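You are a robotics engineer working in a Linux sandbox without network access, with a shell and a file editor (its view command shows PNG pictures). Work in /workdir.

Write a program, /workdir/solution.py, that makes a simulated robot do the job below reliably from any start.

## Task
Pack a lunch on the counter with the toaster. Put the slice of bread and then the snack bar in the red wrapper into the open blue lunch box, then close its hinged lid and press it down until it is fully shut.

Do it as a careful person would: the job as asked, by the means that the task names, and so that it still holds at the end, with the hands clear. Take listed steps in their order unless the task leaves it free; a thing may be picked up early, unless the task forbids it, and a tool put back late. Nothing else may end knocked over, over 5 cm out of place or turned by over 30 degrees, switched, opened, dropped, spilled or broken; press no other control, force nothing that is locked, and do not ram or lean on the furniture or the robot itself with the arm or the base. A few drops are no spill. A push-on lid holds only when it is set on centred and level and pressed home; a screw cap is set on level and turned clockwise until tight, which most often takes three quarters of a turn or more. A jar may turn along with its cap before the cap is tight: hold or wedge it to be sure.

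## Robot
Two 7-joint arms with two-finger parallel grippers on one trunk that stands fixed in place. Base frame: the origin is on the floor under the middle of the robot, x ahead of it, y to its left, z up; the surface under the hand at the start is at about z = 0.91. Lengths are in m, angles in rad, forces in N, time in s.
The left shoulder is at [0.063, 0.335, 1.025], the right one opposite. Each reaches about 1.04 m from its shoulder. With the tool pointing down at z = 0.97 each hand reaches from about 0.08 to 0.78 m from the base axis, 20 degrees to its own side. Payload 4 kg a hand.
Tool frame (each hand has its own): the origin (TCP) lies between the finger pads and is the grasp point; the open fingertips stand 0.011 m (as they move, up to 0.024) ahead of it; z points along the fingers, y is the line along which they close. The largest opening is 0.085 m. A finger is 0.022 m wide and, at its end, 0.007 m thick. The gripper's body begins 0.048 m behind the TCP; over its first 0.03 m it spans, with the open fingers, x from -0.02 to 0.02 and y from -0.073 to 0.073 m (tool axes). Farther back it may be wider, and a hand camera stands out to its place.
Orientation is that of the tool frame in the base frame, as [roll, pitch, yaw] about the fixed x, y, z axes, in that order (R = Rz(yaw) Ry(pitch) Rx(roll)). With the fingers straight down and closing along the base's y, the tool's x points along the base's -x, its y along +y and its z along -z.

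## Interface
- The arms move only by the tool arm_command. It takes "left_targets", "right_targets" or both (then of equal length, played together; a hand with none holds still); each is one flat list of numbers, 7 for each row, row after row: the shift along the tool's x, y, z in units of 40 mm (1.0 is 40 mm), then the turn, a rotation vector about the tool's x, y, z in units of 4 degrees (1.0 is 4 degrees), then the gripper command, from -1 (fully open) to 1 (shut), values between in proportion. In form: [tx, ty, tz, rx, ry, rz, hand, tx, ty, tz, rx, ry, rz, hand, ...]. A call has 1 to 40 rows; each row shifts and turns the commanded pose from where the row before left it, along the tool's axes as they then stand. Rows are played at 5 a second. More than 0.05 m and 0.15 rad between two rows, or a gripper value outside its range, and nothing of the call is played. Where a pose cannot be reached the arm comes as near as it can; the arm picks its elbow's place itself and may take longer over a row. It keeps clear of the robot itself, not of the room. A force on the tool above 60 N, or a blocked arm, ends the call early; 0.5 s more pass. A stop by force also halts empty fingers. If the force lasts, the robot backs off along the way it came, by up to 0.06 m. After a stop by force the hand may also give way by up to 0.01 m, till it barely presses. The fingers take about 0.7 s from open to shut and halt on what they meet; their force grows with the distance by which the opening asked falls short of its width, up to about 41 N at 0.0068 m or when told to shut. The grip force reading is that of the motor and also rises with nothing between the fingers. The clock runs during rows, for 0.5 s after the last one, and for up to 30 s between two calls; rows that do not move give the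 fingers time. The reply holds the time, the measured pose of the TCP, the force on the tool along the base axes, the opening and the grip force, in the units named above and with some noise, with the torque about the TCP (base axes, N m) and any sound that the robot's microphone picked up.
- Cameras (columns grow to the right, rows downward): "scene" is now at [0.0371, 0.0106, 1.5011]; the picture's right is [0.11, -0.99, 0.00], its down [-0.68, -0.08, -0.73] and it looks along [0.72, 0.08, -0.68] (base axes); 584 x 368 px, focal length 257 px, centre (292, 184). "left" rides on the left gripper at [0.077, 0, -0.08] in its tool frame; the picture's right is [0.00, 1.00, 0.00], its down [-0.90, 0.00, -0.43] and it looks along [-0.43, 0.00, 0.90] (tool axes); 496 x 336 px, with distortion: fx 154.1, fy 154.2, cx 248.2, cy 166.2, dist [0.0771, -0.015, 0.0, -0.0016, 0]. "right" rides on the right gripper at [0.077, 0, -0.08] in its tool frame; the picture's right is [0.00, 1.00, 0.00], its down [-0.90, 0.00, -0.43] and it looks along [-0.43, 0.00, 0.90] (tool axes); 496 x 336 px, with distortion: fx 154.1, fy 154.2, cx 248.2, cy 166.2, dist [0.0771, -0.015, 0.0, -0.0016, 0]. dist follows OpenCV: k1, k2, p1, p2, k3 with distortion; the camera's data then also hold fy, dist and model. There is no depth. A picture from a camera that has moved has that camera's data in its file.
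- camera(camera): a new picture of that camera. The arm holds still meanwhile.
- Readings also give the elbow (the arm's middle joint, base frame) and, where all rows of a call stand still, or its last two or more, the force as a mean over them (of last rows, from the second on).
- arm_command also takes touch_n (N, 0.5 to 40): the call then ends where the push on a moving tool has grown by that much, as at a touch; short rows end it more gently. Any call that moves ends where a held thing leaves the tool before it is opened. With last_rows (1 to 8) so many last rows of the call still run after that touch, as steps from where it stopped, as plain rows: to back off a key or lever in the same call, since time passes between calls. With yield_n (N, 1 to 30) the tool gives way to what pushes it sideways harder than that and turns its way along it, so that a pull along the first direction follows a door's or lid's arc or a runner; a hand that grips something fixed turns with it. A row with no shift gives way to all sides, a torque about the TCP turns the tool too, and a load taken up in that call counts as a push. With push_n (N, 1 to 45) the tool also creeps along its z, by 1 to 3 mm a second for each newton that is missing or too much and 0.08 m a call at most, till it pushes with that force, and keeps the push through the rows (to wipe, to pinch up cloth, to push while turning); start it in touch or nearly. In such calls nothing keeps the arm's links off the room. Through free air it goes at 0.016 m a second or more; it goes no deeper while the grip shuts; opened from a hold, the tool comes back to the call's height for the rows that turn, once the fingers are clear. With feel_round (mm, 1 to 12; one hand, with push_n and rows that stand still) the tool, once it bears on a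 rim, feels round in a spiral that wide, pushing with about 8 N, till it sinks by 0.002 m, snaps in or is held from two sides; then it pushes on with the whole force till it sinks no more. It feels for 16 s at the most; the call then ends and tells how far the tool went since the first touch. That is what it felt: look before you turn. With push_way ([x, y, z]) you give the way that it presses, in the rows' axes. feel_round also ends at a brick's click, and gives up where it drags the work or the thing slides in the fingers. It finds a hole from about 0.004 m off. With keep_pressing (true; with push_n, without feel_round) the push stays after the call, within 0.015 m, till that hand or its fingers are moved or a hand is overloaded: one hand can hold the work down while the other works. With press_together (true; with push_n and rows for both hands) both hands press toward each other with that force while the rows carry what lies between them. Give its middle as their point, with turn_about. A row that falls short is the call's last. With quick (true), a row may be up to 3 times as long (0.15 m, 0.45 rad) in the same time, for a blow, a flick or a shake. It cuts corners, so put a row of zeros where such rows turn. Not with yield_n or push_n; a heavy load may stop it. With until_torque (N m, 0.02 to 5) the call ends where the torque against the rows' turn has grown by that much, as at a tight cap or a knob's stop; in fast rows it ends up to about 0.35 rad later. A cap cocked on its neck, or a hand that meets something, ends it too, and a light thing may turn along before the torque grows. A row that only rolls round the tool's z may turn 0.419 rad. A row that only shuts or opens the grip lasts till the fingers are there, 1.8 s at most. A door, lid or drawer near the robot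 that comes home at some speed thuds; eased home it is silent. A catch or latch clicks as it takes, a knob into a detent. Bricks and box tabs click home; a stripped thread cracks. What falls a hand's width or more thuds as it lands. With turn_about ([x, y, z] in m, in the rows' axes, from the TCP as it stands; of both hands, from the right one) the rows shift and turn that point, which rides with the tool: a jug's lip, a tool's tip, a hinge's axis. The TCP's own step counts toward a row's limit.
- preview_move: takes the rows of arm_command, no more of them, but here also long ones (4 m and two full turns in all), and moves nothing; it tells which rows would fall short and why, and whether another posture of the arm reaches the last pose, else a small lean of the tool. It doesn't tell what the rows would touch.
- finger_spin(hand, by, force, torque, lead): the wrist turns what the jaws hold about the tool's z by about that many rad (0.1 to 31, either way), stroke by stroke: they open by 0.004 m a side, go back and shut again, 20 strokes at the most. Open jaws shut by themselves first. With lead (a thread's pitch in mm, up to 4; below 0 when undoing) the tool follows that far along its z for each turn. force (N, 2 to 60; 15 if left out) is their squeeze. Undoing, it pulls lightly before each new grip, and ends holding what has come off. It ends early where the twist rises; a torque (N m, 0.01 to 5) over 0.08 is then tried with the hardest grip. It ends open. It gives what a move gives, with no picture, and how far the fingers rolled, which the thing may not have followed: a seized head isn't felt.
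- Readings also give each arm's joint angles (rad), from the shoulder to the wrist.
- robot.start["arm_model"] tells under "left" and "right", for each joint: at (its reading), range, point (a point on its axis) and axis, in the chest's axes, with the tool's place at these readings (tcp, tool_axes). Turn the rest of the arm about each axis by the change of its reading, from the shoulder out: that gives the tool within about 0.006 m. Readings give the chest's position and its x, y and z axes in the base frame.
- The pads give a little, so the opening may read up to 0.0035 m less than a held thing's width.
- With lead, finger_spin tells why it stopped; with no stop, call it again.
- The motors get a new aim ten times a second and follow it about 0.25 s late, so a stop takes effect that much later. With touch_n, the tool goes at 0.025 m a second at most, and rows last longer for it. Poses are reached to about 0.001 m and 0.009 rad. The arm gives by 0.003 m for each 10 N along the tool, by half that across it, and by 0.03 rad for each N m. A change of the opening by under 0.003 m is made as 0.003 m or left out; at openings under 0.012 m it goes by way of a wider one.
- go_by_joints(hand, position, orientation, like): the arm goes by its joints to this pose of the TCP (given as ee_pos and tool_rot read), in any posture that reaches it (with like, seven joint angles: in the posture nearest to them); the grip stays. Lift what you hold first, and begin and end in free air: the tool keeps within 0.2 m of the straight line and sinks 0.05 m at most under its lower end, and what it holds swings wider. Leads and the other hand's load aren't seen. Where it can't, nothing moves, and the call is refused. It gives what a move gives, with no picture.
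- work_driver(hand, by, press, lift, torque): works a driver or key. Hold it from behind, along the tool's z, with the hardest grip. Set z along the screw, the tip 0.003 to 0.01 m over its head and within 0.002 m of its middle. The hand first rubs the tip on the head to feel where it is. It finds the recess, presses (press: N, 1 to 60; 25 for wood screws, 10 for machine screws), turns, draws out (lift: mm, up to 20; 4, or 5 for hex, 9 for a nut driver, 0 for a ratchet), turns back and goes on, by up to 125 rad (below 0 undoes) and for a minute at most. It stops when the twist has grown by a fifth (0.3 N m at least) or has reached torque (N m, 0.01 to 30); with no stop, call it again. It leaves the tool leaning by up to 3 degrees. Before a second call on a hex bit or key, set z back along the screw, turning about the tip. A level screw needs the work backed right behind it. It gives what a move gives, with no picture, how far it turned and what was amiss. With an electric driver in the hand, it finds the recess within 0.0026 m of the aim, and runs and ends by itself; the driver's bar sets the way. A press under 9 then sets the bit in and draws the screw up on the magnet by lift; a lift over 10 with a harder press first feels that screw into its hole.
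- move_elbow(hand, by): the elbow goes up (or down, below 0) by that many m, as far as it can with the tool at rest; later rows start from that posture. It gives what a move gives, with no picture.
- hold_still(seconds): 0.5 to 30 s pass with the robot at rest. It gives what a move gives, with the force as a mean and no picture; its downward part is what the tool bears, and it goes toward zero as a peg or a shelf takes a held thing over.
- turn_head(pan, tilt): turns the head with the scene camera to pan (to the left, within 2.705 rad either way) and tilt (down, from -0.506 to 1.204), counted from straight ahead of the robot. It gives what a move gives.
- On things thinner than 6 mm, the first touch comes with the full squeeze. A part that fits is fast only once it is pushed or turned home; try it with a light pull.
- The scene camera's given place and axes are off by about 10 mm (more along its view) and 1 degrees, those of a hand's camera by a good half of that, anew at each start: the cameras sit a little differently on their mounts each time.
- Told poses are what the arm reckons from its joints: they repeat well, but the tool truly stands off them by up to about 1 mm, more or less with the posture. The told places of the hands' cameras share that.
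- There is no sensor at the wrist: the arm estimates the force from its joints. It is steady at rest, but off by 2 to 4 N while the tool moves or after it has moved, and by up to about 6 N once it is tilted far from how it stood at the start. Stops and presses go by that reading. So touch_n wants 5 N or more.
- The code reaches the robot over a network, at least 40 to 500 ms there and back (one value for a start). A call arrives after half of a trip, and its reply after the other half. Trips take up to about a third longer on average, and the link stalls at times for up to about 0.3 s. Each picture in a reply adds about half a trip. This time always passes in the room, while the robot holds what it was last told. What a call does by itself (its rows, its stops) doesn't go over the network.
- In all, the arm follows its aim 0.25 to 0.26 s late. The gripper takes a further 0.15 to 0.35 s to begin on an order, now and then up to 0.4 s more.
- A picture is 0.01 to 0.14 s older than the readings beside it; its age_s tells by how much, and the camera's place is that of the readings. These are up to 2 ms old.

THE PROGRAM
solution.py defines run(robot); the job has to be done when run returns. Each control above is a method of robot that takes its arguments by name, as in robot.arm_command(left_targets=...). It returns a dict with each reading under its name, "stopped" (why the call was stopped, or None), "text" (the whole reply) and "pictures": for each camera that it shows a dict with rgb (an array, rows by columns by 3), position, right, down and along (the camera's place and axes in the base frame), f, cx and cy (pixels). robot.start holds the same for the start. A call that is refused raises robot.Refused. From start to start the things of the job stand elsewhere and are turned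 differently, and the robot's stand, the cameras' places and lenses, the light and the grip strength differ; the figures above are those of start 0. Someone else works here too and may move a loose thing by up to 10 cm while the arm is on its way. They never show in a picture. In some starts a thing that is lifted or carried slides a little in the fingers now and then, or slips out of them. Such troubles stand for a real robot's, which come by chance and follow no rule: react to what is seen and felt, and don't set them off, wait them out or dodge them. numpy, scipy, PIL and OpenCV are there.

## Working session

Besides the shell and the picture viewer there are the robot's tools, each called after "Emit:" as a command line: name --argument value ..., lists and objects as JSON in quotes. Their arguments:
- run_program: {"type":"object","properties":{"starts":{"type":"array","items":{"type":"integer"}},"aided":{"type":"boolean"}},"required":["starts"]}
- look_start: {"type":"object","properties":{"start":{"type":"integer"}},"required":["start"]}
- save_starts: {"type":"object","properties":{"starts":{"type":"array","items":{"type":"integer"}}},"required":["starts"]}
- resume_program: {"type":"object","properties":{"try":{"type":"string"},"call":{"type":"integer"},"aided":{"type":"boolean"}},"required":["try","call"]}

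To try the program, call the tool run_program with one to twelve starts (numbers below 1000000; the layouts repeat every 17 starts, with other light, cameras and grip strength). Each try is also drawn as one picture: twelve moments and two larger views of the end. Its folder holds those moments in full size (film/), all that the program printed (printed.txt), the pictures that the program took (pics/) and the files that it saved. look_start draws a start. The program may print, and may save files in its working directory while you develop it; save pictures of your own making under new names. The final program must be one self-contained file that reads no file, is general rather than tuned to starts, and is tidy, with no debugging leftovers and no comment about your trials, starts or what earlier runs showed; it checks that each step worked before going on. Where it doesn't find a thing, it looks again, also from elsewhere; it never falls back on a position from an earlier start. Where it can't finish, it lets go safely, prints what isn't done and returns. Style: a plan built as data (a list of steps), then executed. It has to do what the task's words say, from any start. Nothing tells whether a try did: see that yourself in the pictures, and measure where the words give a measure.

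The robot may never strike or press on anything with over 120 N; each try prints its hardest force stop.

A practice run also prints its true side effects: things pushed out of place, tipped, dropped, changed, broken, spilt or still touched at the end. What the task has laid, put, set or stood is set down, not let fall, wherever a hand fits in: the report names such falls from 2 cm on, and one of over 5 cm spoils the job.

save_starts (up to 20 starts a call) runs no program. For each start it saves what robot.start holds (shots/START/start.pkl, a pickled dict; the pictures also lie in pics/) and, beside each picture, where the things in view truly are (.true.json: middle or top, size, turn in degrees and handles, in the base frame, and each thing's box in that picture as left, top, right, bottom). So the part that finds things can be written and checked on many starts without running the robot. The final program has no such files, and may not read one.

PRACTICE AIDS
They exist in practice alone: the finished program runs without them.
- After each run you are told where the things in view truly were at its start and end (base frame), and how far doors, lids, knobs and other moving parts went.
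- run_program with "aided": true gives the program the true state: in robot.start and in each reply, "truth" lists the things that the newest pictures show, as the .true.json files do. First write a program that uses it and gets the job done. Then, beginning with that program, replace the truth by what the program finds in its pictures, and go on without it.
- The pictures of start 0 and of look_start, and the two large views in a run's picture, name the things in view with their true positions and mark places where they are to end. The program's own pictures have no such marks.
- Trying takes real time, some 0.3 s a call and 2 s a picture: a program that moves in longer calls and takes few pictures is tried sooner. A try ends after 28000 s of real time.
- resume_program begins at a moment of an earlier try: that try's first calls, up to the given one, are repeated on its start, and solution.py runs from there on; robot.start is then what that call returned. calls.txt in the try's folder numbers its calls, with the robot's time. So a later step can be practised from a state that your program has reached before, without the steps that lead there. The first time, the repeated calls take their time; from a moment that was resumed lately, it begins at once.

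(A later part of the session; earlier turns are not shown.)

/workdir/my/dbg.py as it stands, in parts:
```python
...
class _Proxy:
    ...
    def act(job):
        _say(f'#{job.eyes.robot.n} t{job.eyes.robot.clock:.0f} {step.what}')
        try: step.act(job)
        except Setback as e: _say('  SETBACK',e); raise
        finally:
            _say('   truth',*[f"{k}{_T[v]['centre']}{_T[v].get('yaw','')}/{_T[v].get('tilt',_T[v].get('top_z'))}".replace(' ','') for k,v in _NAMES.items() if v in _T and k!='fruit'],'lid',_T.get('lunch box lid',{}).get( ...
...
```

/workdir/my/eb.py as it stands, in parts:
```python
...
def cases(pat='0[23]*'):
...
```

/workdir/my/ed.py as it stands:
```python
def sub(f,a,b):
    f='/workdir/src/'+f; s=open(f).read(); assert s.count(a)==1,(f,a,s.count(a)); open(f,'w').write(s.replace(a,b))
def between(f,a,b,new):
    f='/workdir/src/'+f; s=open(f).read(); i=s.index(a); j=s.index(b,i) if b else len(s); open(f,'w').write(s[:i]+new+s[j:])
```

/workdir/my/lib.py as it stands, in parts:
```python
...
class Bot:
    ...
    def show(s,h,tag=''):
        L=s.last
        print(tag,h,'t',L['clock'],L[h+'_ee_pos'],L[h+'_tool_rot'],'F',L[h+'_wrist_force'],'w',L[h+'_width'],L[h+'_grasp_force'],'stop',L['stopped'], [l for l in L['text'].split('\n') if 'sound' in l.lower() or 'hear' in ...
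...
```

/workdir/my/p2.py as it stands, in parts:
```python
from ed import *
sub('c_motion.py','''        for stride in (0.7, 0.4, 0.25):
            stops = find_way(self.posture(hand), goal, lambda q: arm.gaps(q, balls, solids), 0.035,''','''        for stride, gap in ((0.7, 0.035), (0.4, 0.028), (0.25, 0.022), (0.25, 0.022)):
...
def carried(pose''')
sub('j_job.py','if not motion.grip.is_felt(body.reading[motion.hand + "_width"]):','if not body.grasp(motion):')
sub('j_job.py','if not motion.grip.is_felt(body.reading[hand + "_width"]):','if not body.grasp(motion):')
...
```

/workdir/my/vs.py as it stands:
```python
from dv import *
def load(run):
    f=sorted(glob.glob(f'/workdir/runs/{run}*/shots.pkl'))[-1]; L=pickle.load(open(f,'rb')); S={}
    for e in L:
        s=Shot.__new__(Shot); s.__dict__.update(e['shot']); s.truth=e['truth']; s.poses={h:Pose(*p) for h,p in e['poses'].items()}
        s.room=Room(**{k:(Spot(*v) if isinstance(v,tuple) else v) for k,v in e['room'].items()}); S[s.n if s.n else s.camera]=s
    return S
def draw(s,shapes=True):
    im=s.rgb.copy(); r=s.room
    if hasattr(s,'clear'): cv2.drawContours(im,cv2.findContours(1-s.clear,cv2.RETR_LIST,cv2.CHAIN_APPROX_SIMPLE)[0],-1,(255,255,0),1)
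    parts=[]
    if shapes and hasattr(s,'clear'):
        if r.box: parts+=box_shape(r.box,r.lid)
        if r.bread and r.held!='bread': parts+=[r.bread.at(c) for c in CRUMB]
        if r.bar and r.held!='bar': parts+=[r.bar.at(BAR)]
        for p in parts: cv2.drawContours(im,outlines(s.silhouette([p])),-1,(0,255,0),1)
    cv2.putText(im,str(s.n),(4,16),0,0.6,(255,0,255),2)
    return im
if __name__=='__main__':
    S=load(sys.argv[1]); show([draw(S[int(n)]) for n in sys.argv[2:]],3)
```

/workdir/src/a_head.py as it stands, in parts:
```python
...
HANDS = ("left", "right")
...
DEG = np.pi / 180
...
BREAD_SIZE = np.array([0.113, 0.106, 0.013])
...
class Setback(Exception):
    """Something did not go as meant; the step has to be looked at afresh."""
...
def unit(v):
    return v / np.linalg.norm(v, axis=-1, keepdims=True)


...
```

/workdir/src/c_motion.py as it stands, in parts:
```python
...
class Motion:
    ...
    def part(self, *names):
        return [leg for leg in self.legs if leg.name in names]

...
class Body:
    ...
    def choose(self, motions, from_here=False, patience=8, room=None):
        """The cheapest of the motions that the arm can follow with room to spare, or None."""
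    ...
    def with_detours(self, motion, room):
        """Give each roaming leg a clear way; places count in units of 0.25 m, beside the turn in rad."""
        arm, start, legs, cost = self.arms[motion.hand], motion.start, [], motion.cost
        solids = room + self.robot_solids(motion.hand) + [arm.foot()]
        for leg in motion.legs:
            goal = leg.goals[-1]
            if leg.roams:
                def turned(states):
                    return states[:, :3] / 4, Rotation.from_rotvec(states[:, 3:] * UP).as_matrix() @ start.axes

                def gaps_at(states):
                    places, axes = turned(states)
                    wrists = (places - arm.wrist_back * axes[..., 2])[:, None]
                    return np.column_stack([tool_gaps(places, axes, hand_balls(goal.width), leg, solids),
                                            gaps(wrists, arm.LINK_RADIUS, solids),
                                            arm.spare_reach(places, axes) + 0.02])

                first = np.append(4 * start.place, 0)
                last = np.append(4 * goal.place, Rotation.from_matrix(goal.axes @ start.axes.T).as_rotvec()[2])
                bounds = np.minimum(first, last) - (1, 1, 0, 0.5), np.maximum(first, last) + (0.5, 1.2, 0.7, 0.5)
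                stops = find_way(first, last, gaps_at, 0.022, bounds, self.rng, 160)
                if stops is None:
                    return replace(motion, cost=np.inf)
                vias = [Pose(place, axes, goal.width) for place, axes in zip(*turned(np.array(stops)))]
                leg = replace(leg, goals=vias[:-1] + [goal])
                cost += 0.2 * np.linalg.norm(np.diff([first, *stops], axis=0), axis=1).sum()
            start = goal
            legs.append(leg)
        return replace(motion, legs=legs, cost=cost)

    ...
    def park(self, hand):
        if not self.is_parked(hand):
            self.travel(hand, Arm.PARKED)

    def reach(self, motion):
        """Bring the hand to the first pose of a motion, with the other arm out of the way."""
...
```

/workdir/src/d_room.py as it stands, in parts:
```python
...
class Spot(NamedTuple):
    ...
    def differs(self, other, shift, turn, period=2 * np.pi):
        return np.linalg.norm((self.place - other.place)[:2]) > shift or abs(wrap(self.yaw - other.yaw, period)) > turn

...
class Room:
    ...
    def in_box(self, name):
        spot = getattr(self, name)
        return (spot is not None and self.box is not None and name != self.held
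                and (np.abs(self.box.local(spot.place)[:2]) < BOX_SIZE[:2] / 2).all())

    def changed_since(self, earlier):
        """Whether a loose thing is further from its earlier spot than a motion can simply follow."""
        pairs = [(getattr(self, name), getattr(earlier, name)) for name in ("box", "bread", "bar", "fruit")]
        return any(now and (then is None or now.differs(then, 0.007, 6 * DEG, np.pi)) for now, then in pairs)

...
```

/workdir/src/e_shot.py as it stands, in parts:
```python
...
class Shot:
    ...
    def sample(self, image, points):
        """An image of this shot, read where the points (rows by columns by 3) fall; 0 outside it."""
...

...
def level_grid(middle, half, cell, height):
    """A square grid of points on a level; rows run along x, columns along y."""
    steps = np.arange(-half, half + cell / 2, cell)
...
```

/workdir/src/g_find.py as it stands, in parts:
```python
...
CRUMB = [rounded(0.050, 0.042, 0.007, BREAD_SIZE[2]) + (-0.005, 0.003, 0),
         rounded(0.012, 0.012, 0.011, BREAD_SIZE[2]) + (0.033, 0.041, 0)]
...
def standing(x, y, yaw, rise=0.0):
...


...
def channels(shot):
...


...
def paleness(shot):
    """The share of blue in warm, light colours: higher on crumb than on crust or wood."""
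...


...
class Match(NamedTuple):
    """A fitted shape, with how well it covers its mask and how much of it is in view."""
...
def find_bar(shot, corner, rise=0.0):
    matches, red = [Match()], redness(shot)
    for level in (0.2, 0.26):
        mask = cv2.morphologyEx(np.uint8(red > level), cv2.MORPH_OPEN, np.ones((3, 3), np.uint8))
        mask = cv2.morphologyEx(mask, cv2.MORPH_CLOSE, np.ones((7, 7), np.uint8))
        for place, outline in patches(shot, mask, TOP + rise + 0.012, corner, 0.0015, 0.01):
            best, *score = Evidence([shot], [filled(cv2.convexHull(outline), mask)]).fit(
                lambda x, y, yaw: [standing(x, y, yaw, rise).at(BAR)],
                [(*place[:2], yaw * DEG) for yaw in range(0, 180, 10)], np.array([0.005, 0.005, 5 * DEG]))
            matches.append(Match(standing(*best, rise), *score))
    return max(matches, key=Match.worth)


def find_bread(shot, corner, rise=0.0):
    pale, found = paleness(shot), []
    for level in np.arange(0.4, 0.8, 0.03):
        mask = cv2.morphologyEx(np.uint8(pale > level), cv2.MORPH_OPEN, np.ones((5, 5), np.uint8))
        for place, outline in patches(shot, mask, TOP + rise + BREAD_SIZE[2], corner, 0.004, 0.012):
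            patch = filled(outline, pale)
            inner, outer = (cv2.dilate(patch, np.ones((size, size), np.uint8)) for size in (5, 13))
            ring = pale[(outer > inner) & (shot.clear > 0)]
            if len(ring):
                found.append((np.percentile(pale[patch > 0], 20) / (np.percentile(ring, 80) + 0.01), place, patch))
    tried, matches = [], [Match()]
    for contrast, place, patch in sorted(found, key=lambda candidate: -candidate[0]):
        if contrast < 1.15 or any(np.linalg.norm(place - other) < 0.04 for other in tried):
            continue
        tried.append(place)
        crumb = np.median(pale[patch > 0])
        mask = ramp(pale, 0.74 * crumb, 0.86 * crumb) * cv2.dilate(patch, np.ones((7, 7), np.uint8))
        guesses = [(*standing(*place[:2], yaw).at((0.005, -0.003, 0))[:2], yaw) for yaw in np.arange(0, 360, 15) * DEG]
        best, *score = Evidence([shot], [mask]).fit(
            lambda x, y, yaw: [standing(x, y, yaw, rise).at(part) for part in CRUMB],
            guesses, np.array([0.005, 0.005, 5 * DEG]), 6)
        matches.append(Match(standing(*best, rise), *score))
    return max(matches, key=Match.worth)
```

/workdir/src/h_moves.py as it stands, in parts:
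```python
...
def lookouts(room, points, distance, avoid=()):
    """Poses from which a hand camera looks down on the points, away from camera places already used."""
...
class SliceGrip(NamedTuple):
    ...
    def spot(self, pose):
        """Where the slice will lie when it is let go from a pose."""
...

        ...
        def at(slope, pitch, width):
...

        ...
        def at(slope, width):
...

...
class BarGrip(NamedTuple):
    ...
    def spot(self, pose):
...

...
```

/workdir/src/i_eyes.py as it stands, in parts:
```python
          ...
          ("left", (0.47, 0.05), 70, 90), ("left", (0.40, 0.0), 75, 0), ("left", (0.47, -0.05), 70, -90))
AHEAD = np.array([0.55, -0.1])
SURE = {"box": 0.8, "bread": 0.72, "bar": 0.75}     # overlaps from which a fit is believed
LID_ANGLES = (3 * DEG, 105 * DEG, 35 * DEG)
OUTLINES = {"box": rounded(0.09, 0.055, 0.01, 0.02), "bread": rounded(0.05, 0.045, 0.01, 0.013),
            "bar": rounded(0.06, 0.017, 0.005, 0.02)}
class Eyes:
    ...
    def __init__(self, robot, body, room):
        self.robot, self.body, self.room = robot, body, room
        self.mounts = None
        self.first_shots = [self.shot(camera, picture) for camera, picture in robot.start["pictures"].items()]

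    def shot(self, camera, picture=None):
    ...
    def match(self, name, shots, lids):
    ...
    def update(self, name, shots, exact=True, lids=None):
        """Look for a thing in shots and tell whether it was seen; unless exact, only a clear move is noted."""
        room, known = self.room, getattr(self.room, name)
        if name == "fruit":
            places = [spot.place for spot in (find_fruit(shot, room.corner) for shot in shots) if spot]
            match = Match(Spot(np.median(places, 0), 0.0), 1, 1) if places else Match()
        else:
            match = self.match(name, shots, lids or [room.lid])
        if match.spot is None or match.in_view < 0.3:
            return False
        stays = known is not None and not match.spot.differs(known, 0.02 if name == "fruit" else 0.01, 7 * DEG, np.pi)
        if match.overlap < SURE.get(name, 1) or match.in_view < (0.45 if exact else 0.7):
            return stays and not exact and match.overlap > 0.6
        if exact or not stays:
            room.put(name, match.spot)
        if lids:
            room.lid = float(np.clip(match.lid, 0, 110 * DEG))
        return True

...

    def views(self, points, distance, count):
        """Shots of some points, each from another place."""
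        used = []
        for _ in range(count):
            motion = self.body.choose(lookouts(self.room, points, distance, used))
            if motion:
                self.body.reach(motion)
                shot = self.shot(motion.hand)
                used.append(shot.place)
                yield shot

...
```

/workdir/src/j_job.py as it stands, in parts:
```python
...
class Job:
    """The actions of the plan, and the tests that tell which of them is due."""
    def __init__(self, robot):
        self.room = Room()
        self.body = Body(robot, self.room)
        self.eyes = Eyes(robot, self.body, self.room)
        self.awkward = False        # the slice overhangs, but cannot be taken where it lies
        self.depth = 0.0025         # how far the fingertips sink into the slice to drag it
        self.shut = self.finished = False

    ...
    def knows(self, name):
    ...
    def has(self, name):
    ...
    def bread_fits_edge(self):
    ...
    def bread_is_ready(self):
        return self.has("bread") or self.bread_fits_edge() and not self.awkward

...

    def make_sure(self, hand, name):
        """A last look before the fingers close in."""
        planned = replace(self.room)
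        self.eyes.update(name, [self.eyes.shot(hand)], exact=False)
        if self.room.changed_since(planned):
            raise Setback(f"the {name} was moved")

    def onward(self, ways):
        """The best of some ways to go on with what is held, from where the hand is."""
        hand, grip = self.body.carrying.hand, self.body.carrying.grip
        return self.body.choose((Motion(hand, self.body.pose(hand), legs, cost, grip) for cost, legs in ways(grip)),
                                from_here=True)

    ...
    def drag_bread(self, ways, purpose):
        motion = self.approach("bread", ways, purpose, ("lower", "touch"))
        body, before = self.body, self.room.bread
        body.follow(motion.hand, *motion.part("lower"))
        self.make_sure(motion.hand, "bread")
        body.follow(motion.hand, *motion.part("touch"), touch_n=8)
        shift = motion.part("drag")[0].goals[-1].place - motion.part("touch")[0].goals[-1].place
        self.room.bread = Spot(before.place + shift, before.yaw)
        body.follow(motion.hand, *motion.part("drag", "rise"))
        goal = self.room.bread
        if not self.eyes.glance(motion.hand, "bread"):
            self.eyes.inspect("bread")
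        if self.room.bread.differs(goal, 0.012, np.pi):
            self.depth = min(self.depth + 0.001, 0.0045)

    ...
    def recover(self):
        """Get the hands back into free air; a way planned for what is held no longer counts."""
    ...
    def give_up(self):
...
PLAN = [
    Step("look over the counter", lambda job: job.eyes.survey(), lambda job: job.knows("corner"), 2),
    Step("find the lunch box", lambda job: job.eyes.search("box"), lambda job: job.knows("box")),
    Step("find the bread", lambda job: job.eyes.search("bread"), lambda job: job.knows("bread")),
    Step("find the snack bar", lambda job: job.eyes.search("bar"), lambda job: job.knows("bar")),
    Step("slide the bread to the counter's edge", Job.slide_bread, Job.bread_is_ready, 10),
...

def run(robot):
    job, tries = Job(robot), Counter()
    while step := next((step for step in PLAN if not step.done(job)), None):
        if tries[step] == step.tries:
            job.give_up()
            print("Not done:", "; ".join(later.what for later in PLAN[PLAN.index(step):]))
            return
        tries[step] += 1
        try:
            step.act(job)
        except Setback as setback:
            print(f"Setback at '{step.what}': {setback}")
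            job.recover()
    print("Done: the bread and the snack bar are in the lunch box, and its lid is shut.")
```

View /workdir/my/z.png

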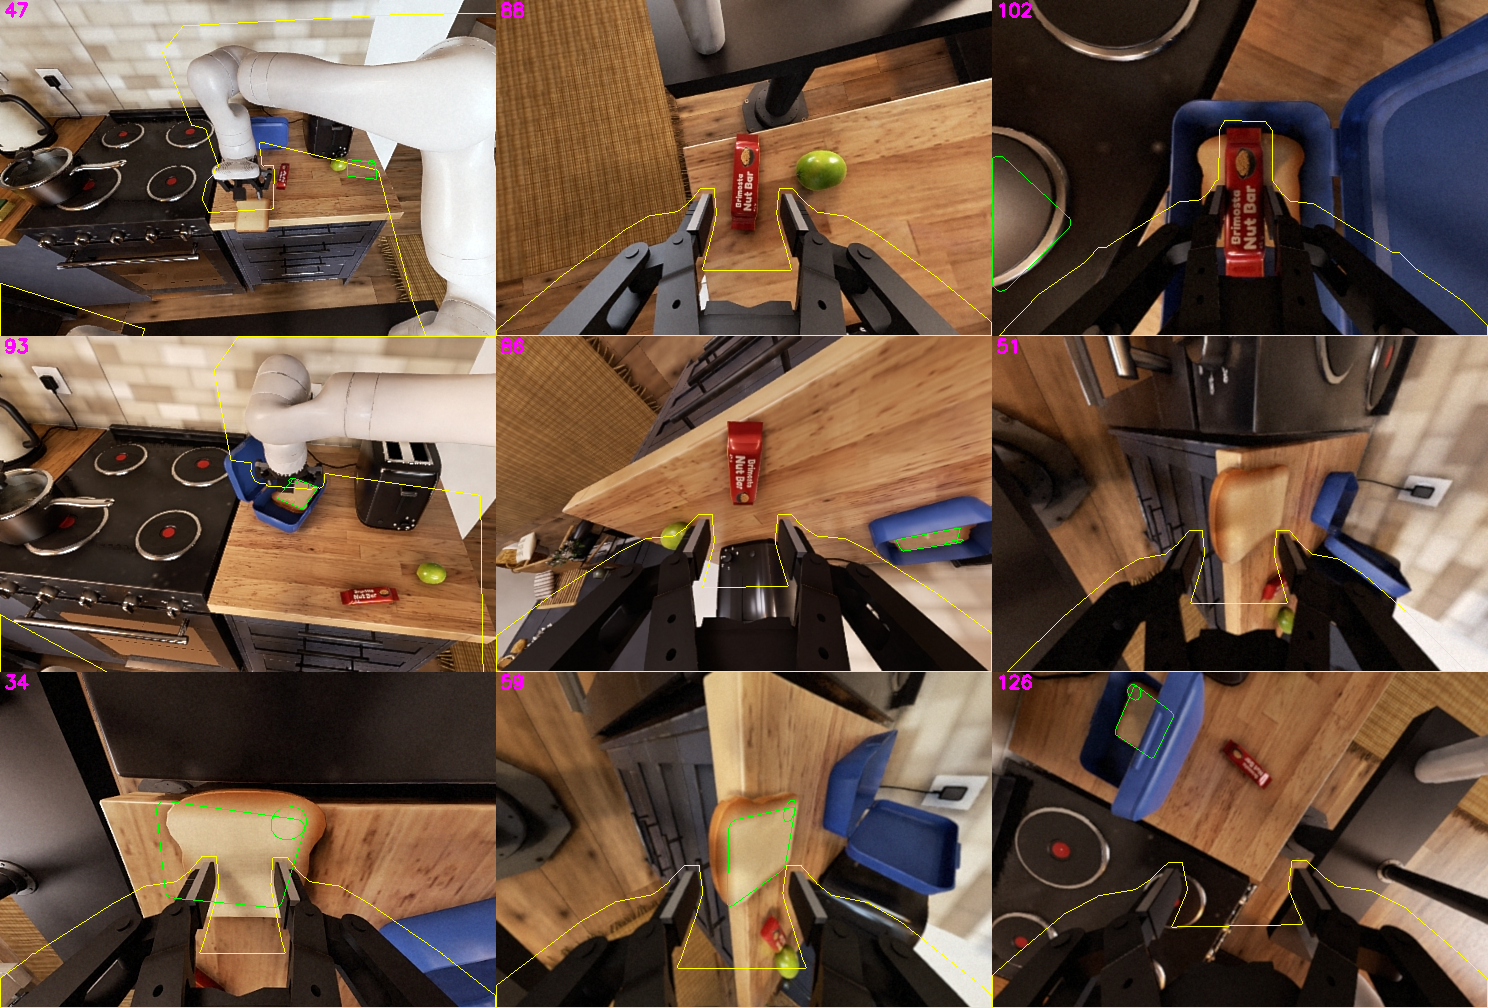

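```bash
cd /workdir/my; cat > z10.py <<'E'
from eb import *
g=level_grid((0,0),0.08,0.001,0.013); acc=[]; rgb=[]
for s in cases():
    if s.camera=='scene' or s.rise: continue
    m=find_bread(s,s.room.corner)
    if m.overlap>0.9 and m.in_view>0.9 and np.linalg.norm((m.spot.place-s.true.place)[:2])<0.004 and unit(s.place-s.true.place)[2]>0.85:
        p=s.sample(paleness(s),m.spot.at(g)); acc.append(p/np.median(p[50:110,50:110])); rgb.append(s.sample(s.rgb,m.spot.at(g)))
A=np.median(acc,0); print(len(acc))
print('cols y=',np.arange(-60,61,6))
for i in range(14,150,4): print(f'{i-80:4d}',' '.join(f'{v*100:3.0f}' for v in A[i,20:141:6]))
im=np.uint8(np.median(rgb,0)); im=cv2.resize(im,None,fx=3,fy=3)
for p in CRUMB: cv2.polylines(im,[np.int32((p[:,1::-1]*1000+80.5)*3)],True,(0,255,0))
show([im,cv2.resize(np.uint8(np.clip(A,0,1)*255),None,fx=3,fy=3)],2)
E
OMP_NUM_THREADS=1 python3 z10.py
```

```text
3
cols y= [-60 -54 -48 -42 -36 -30 -24 -18 -12  -6   0   6  12  18  24  30  36  42  48  54  60]
 -66  64  61  60  47  50  49  52  44  41  39  42  40  43  40  42  42  48  51  50  50  50
 -62  62  62  59  47  40  39  17   0   0   0   0   0   0   0   0   0   0  36  47  47  46
 -58  56  57  58  40  42  49  46  39  35  39  38  38   2  10   0  18  12   0  42  44  44
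 -54  58  56  50  53  83  96  95  94  94  94  93  91  89  87  87  86  85  69   0  43  43
 -50  63  62  51  64  87 102 102 100  99  99  97  97  94  91  91  89  90  76  46  57  60
 -46  67  68  52  61  88 103 102 101 100 100  99  97  95  94  94  94  93  77  54  49  56
 -42  69  66  48  60  87 103 102 101 100  99  98  97  96  96  96  94  91  77  55  50  55
 -38  64  62  45  61  88 102 101 101 101 100  97  98  97  97  96  94  93  76  53  48  56
 -34  62  62  47  62  87 102 102 101 101 100  98  97  97  97  95  94  92  76  52  52  62
 -30  71  68  48  60  87 102 101 101 100 100  98  96  98  97  96  94  92  76  54  48  59
 -26  69  66  48  61  87 101 102 101 100 100  99  97  96  96  96  93  93  77  56  49  57
 -22  71  67  49  61  86 102 102 102 101 100  99  96  96  97  96  95  94  78  56  46  54
 -18  69  64  45  60  86 103 103 103 101 101 100  98  96  95  97  96  94  78  55  51  56
 -14  68  62  44  61  86 103 104 103 101 100 100  98  95  95  97  97  93  78  55  50  60
 -10  68  64  44  61  85  99 104 102 101 100  99  96  95  94  93  95  95  78  56  49  58
  -6  74  63  41  61  86  98 100 101 100 100  99  97  95  93  94  94  94  78  56  43  54
  -2  66  58  42  61  86 100 101 100 100 100  99  97  96  94  95  96  95  79  56  45  57
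   2  68  62  42  61  84 100 100 101 100  99  98  98  95  93  94  97  96  80  57  47  53
   6  65  60  45  63  86 100 100 101 100 100  98  98  97  94  94  98  95  82  60  46  56
  10  68  62  42  65  87 100 100 100 101 100  99  99  98  96  95  99  98  86  63  52  60
  14  74  71  48  65  89 101 101 101 102 102 102 101  99  97  93  98  99  91  68  63  67
  18  59  59  48  67  93 104 105 106 106 105 104 103 101  99  96  97 100  96  80  39  57
  22  60  56  45  70  97 108 108 110 107 107 106 105 104 100  97 100 102 100  93  53  55
  26  59  53  45  71  98 109 108 111 110 107 108 108 107 105 103 105 104 102  99  69  57
  30  58  47  45  73 100 112 110 109 110 109 108 109 109 109 110 108 107 105 103  89  69
  34  56  44  47  74 102 112 112 110 109 110 108 110 110 110 110 111 110 108 105  89  57
  38  59  49  46  74 103 113 110 111 110 110 109 109 111 110 109 110 109 107 103  88  57
  42  56  52  50  67  91 103 102 102 100 101 100 101 100  99  98  97  96  94  91  72  66
  46  61  60  54  62  75  84  83  83  83  83  81  81  80  80  79  77  76  76  86  79  71
  50  56  58  57  60  64  67  64  62  61  61  61  61  60  59  59  59  63  71  72  60  77
  54  43  47  48  44  52  59  54  58  55  58  57  54  49  46  48  26  11   0   0  59  53
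  58  49  50  49  48  61  66  66  66  32  33  20  14   0   0   0   0   0   0   0  56  51
  62  48  49  50  51  64  70  74  77   0   0   0   0   0   0   0   0   0  28  12  56  52
  66  52  52  52  54  70  73  76  80  98  97  44   0   0   0   0   0   0  84  78  54  52
```

View /workdir/my/z.png

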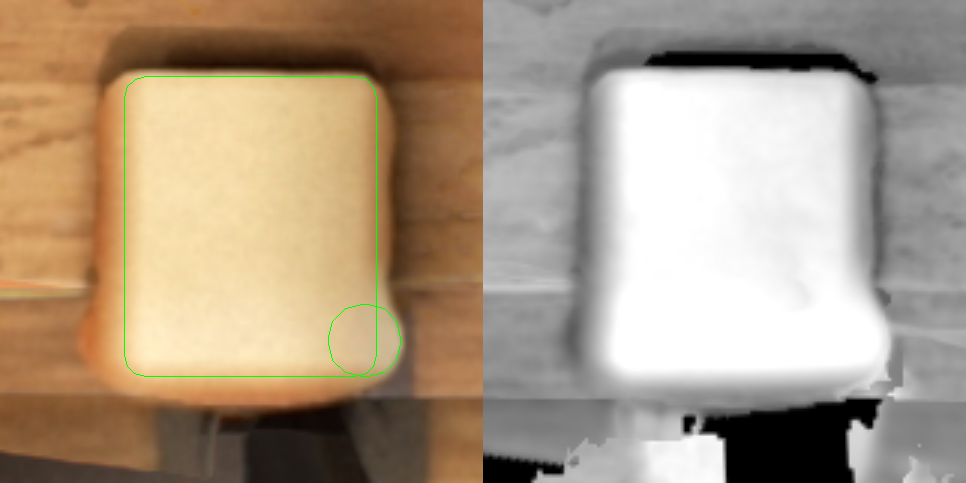

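```bash
cd /workdir/my; cat > z11.py <<'E'
from eb import *
t=np.linspace(-1,1,9)[:,None]; z=(0,0,0.013)
RIM=np.array([(0.052,-0.004,0)+t*(0,0.028,0),(-0.060,0,0)+t*(0,0.03,0),(-0.003,-0.046,0)+t*(0.036,0,0),(-0.018,0.052,0)+t*(0.024,0,0)])+z
INW=np.array([(-1,0,0),(1,0,0),(0,1,0),(0,-1,0)])[:,None]*0.015
def sides(s,sp):
    red,green,blue=channels(s); p=blue/(red+10)
    o,i=sp.at(RIM),sp.at(RIM+INW)
    seen=(s.sample(s.clear*255,o)>250)&(s.sample(s.clear*255,i)>250)
    r=np.where(seen,s.sample(p,o)/(s.sample(paleness(s),i)+0.01),np.nan)
    return np.array([np.nanmedian(x) if np.isfinite(x).sum()>=2 else np.nan for x in r])
np.set_printoptions(precision=2)
T=[]
for s in cases():
    if s.run in('022_start3',) and s.n>68: continue
    m=find_bread(s,s.room.corner,s.rise)
    e=np.linalg.norm((m.spot.place-s.true.place)[:2]) if m.spot else 9
    ok=m.overlap>=0.6 and m.in_view>=0.45
    if ok and e<0.007: T.append([*sides(s,m.spot),s.camera=='scene',s.rise>0,m.overlap])
    elif ok and e>0.03: print('FALSE',s.run,s.n,sides(s,m.spot),f'{m.overlap:.2f}')
    if not(ok and e<0.007 and m.overlap>0.72) and s.vis>0.5 and s.camera!='scene' and not s.rise and s.room.bread: print('miss ',s.run,s.n,sides(s,s.room.bread),round(np.linalg.norm((s.room.bread.place-s.true.place)[:2]),3))
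T=np.array(T)
for sc in (0,1):
  for b in (0,1):
    X=T[(T[:,4]==sc)&(T[:,5]==b)]; print(sc,b,len(X)); print(np.nanpercentile(X[:,:4],[0,10,50,90,100],axis=0).T,np.isnan(X[:,:4]).sum(0))
E
OMP_NUM_THREADS=1 python3 z11.py
```

```text
miss  020_start1 51 [0.78 0.81 0.43 0.68] 0.003
miss  020_start1 61 [0.78 0.77 0.54 0.66] 0.0
FALSE 020_start1 83 [0.99 0.95 0.29  nan] 0.62
FALSE 020_start5 47 [0.95 0.81 0.8   nan] 0.85
FALSE 020_start5 56 [0.7  0.98  nan 0.83] 0.82
FALSE 027_start11 88 [0.67 1.02 0.93 0.72] 0.73
FALSE 027_start11 91 [ 1.13  2.36 37.9   0.81] 0.60
FALSE 027_start11 109 [0.66 1.44 0.83 0.7 ] 0.73
miss  027_start7 59 [0.75 0.75 0.38 0.63] 0.001
miss  027_start7 70 [0.72 0.74 0.47 0.59] 0.001
FALSE 027_start8 64 [ 1.3    nan 56.95  1.26] 0.66
miss  027_start8 64 [0.69 0.79 0.53 0.57] 0.002
FALSE 027_start8 78 [ 1.34   nan 50.32  1.16] 0.67
miss  027_start8 78 [0.78 0.79 0.55 0.45] 0.001
FALSE 027_start8 112 [1.02  nan  nan 1.04] 0.63
FALSE 027_start9 99 [0.46 0.87  nan 0.89] 0.71
FALSE 027_start9 102 [ nan 0.6  0.84  nan] 0.87
miss  030_start12 60 [0.53 0.7  0.36 0.52] 0.001
miss  030_start12 70 [0.52 0.69 0.4  0.55] 0.0
FALSE 030_start12 113 [  nan   nan  0.71 53.73] 0.70
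FALSE 030_start12 129 [0.96 0.97 0.63  nan] 0.64
FALSE 030_start12 132 [0.99 0.87 0.62  nan] 0.69
FALSE 030_start14 37 [1.05 0.8   nan  nan] 0.69
FALSE 030_start14 118 [0.96 0.97 0.88  nan] 0.68
FALSE 030_start15 93 [0.99  nan 0.53  nan] 0.73
0 0 86
[[0.44 0.47 0.53 0.64 0.72]
 [0.13 0.2  0.47 0.73 1.06]
 [0.37 0.43 0.47 0.51 0.57]
 [0.11 0.26 0.56 0.72 0.85]] [0 0 1 3]
0 1 18
[[0.3  0.39 0.45 0.52 0.53]
 [0.43 0.65 1.99 2.22 2.37]
 [0.39 0.47 0.52 2.1  3.1 ]
 [0.12 0.22 0.69 1.31 3.03]] [0 0 0 0]
1 0 33
[[0.45 0.48 0.53 0.61 0.69]
 [0.36 0.47 0.56 0.76 1.32]
 [0.46 0.48 0.53 0.57 0.58]
 [0.31 0.38 0.54 0.67 0.73]] [4 4 0 1]
1 1 17
[[0.47 0.58 0.75 1.47 1.49]
 [0.6  0.61 0.7  1.63 2.11]
 [0.58 0.59 0.63 1.67 3.25]
 [0.32 0.35 0.92 1.68 2.82]] [1 1 0 3]
```

```bash
cd /workdir/my; cat > p3.py <<'E'
from ed import *
sub('g_find.py','''def find_bread(shot''','''def shows_crust(shot, spot):
    """Whether brown crust borders paler crumb along the domed end and the broad side of a slice at a spot."""
    pale = paleness(shot)
    for first, last, inward, most in (((0.052, -0.032), (0.052, 0.024), (-0.015, 0, 0), 0.84),
                                      ((-0.039, -0.046), (0.033, -0.046), (0, 0.015, 0), 0.68)):
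        band = np.linspace((*first, BREAD_SIZE[2]), (*last, BREAD_SIZE[2]), 9)
        points = spot.at([band, band + inward])
        crust, crumb = shot.sample(pale, points)[:, shot.sample(shot.clear, points).all(0)]
        if len(crust) < 2 or np.mean(crust < most * crumb) < 0.5:
            return False
    return True


def find_bread(shot''')
sub('g_find.py','''        matches.append(Match(standing(*best, rise), *score))
    return max(matches, key=Match.worth)
''' if False else '''            guesses, np.array([0.005, 0.005, 5 * DEG]), 6)
        matches.append(Match(standing(*best, rise), *score))
''','''            guesses, np.array([0.005, 0.005, 5 * DEG]), 6)
        if shows_crust(shot, standing(*best, rise)):
            matches.append(Match(standing(*best, rise), *score))
''')
between('i_eyes.py','''        if match.spot is None or match.in_view < 0.3:''','''        if exact or not stays:''','''        stays = bool(known and match.spot and not match.spot.differs(known, LEEWAY[name], 7 * DEG, np.pi))
        if match.overlap < SURE[name] or match.in_view < (0.45 if exact else 0.7):
            if name == "bread" and known and not room.in_box(name) and shows_crust(shots[0], known):
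                return True
            return stays and not exact and match.overlap > 0.6 and match.in_view > 0.3
''')
sub('i_eyes.py','''SURE = {"box": 0.8, "bread": 0.72, "bar": 0.75}     # overlaps from which a fit is believed
''','''SURE = {"box": 0.8, "bread": 0.72, "bar": 0.75, "fruit": 1}         # overlaps from which a fit is believed
LEEWAY = {"box": 0.01, "bread": 0.01, "bar": 0.01, "fruit": 0.025}  # shifts that may be errors of a rough look
''')
between('i_eyes.py','    def views(self',None,'''    def look_at(self, name, points, distance, lids):
        """Look for a thing round some points, from a place that has not failed yet; tell whether it was seen."""
        motion = self.body.choose(lookouts(self.room, points, distance, self.failed))
        if motion is None:
            return False
        self.body.reach(motion)
        shot = self.shot(motion.hand)
        if name != "box" and self.room.in_box(name):
            self.update("box", [shot])
        seen = self.update(name, [shot, self.shot("scene")] if name == "box" else [shot], lids=lids)
        self.failed = [] if seen else self.failed + [shot.place]
        return seen

    def inspect(self, name, lids=None):
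        """Go and look closely at where a thing should be; if it is nowhere near, forget its place."""
        points = getattr(self.room, name).at(OUTLINES[name])
        if not any(self.look_at(name, points, 0.2 if name == "box" else 0.14, lids) for _ in range(3)):
            setattr(self.room, name, None)
            raise Setback(f"the {name} is not where it was expected")

    def search(self, name):
        """Look for a thing all over the counter, first with the arms out of the way, then part by part."""
        room, lids = self.room, LID_ANGLES if name == "box" else None
        for hand in HANDS:
            self.body.park(hand)
        parts = [room.corner.at(OUTLINES["box"] + (x, y, 0)) for x, y in SEARCHED]
        parts += [room.box.at(OUTLINES["box"])] if room.box else []
        if not (self.update(name, [self.shot("scene")], lids=lids)
                or any(self.look_at(name, points, 0.27, lids) for points in parts)):
            raise Setback(f"the {name} was not found")
        self.inspect(name, lids)
''')
sub('i_eyes.py','''AHEAD = np.array([0.55, -0.1])
''','''AHEAD = np.array([0.55, -0.1])
SEARCHED = ((0.15, -0.15), (0.15, -0.45), (0.35, -0.15), (0.15, 0.1), (0.3, -0.3))      # from the counter's corner
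''')
sub('i_eyes.py','''        self.mounts = None
''','''        self.mounts = None
        self.failed = []            # camera places from which the thing last looked for was not seen
''')
between('j_job.py','    def make_sure(','    def onward(','''    def make_sure(self, hand, name):
        """A last look before the fingers close in; a thing missed here twice running is only hidden by them."""
        planned = replace(self.room)
        self.missed = not self.eyes.update(name, [self.eyes.shot(hand)], exact=False) and not self.missed
        if self.missed or self.room.changed_since(planned):
            raise Setback(f"the {name} is no longer seen where it was")

''')
sub('j_job.py','''        self.depth = 0.0025 ''','''        self.missed = False         # the last look before a touch did not show the thing
        self.depth = 0.0035 ''')
sub('j_job.py','min(self.depth + 0.001, 0.0045)','min(self.depth + 0.001, 0.0055)')
sub('j_job.py','return self.has("bread") or self.bread_fits_edge() and not self.awkward','return self.has("bread") or self.knows("bread") and self.bread_fits_edge() and not self.awkward')
between('j_job.py','def run(robot):',None,'''def run(robot):
    job, tries = Job(robot), Counter()
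    while due := [step for step in PLAN if not step.done(job)]:
        step = due[0]
        if tries[step] == step.tries:
            job.give_up()
            print("Not done:", "; ".join(later.what for later in due))
            return
        tries[step] += 1
        try:
            step.act(job)
        except Setback as setback:
            print(f"Setback at '{step.what}': {setback}")
            job.recover()
    print("Done: the bread and the snack bar are in the lunch box, and its lid is shut.")
''')
sub('c_motion.py','np.minimum(first, last) - (1, 1, 0, 0.5)','np.minimum(first, last) - (0.1, 1, 0, 0.5)')
E
python3 p3.py; ./build.sh dev; export OMP_NUM_THREADS=1; (python3 eb.py | grep -v "'none') o" > o1.txt &) ; python3 t6.py 2 3 5 8 10 12 13 14 1 4; cat o1.txt
```

```text
1882 solution.py
2 drag r c0.82 az109 p90 | scoop r c5.53 az19 p43 sk14 r-90 a0 P60 n4 | drag NONE | scoop r c5.21 az10 p45 sk7 r-90 a-12 P62 n3 | bar l c1.91 az-72 p60 n3 | look l c1.68 az30 p60 | lid l c0.49 az-4 p45 | press l c1.72 az0 p55 11 17 18s
3 drag l c0.53 az180 p90 | scoop r c3.88 az0 p45 sk0 r90 a0 P55 n5 | drag NONE | scoop l c5.08 az-10 p45 sk7 r90 a0 P54 n5 | bar l c1.61 az-108 p60 n4 | look l c1.44 az-120 p60 | lid l c0.65 az29 p45 | press l c0.95 az-90 p66 14 35 36s
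5 drag r c0.93 az123 p90 | scoop NONE | drag l c0.93 az-57 p75 | scoop l c4.30 az10 p45 sk7 r-90 a-12 P54 n4 | bar l c3.52 az-11 p48 n3 | look l c1.03 az-60 p60 | lid l c0.42 az-47 p45 | press l c2.08 az0 p55 11 15 16s
8 drag l c0.17 az-171 p90 | scoop r c3.40 az0 p45 sk0 r90 a0 P55 n3 | drag l c0.17 az-171 p90 | scoop r c3.62 az0 p45 sk0 r90 a0 P55 n3 | bar l c2.12 az6 p75 n5 | look l c0.83 az-90 p75 | lid l c0.51 az-2 p45 | press l c0.99 az-90 p66 10 13 15s
10 drag l c1.00 az-3 p75 | scoop r c5.04 az-10 p45 sk7 r90 a0 P54 n4 | drag l c0.75 az-3 p75 | scoop r c4.75 az-19 p43 sk14 r90 a0 P53 n4 | bar l c2.56 az24 p75 n4 | look l c0.46 az-90 p60 | lid l c0.62 az22 p45 | press l c1.02 az-90 p66 12 18 19s
12 drag l c0.31 az152 p90 | scoop r c2.49 az0 p45 sk0 r-90 a0 P55 n3 | drag l c0.35 az152 p90 | scoop r c2.86 az-10 p45 sk-7 r-90 a0 P54 n2 | bar l c1.74 az-10 p75 n3 | look l c0.48 az-90 p60 | lid l c1.22 az4 p45 | press l c0.84 az-90 p66 4 8 10s
13 drag l c0.27 az159 p90 | scoop r c2.77 az0 p45 sk0 r-90 a0 P55 n2 | drag l c0.90 az159 p90 | scoop l c3.09 az10 p45 sk7 r-90 a0 P54 n2 | bar l c1.96 az-60 p60 n2 | look l c0.49 az-90 p60 | lid l c0.54 az-5 p45 | press l c1.26 az-90 p66 6 12 13s
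14 drag NONE | scoop r c2.88 az10 p45 sk7 r-90 a0 P54 n2 | drag NONE | scoop NONE | bar l c1.55 az-94 p60 n2 | look l c0.56 az-60 p60 | lid l c2.26 az15 p25 | press l c0.87 az-60 p66 4 5 6s
1 drag l c0.54 az-48 p90 | scoop r c2.46 az0 p45 sk0 r-90 a0 P55 n2 | drag l c0.39 az132 p90 | scoop r c2.62 az0 p45 sk0 r-90 a0 P55 n2 | bar l c1.61 az-21 p60 n4 | look l c0.51 az-90 p60 | lid l c0.84 az20 p45 | press l c1.05 az-60 p66 5 8 9s
4 drag l c0.36 az-92 p90 | scoop r c3.55 az19 p43 sk-14 r90 a0 P53 n2 | drag NONE | scoop l c3.35 az19 p43 sk-14 r90 a0 P53 n2 | bar l c1.50 az-57 p60 n2 | look l c0.57 az-60 p60 | lid l c1.69 az-79 p45 | press l c1.88 az0 p66 4 6 7s
027_start11 80 ('scene', 'vis', 'box', 'off') o0.92 v0.75 e10
027_start11 88 ('hand', 'hid', 'box', 'FALSE') o0.73 v1.00 e548
027_start11 109 ('hand', 'hid', 'box', 'FALSE') o0.73 v1.00 e548
027_start8 103 ('scene', 'vis', 'box', 'off') o0.83 v1.00 e12
027_start8 121 ('scene', 'vis', 'box', 'off') o0.83 v1.00 e13
030_start13 55 ('scene', 'vis', '', 'off') o0.84 v0.50 e19
030_start16 86 ('hand', 'vis', 'box', 'FALSE') o0.91 v1.00 e23
('hand', 'hid', '', 'none') 5
('hand', 'hid', 'box', 'FALSE') 2
('hand', 'hid', 'box', 'none') 55
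('hand', 'vis', '', 'good') 86
('hand', 'vis', '', 'none') 29
('hand', 'vis', 'box', 'FALSE') 1
('hand', 'vis', 'box', 'good') 18
('hand', 'vis', 'box', 'none') 32
('scene', 'hid', '', 'none') 30
('scene', 'hid', 'box', 'none') 26
('scene', 'vis', '', 'good') 29
('scene', 'vis', '', 'none') 22
('scene', 'vis', '', 'off') 1
('scene', 'vis', 'box', 'good') 12
('scene', 'vis', 'box', 'none') 37
('scene', 'vis', 'box', 'off') 3
```

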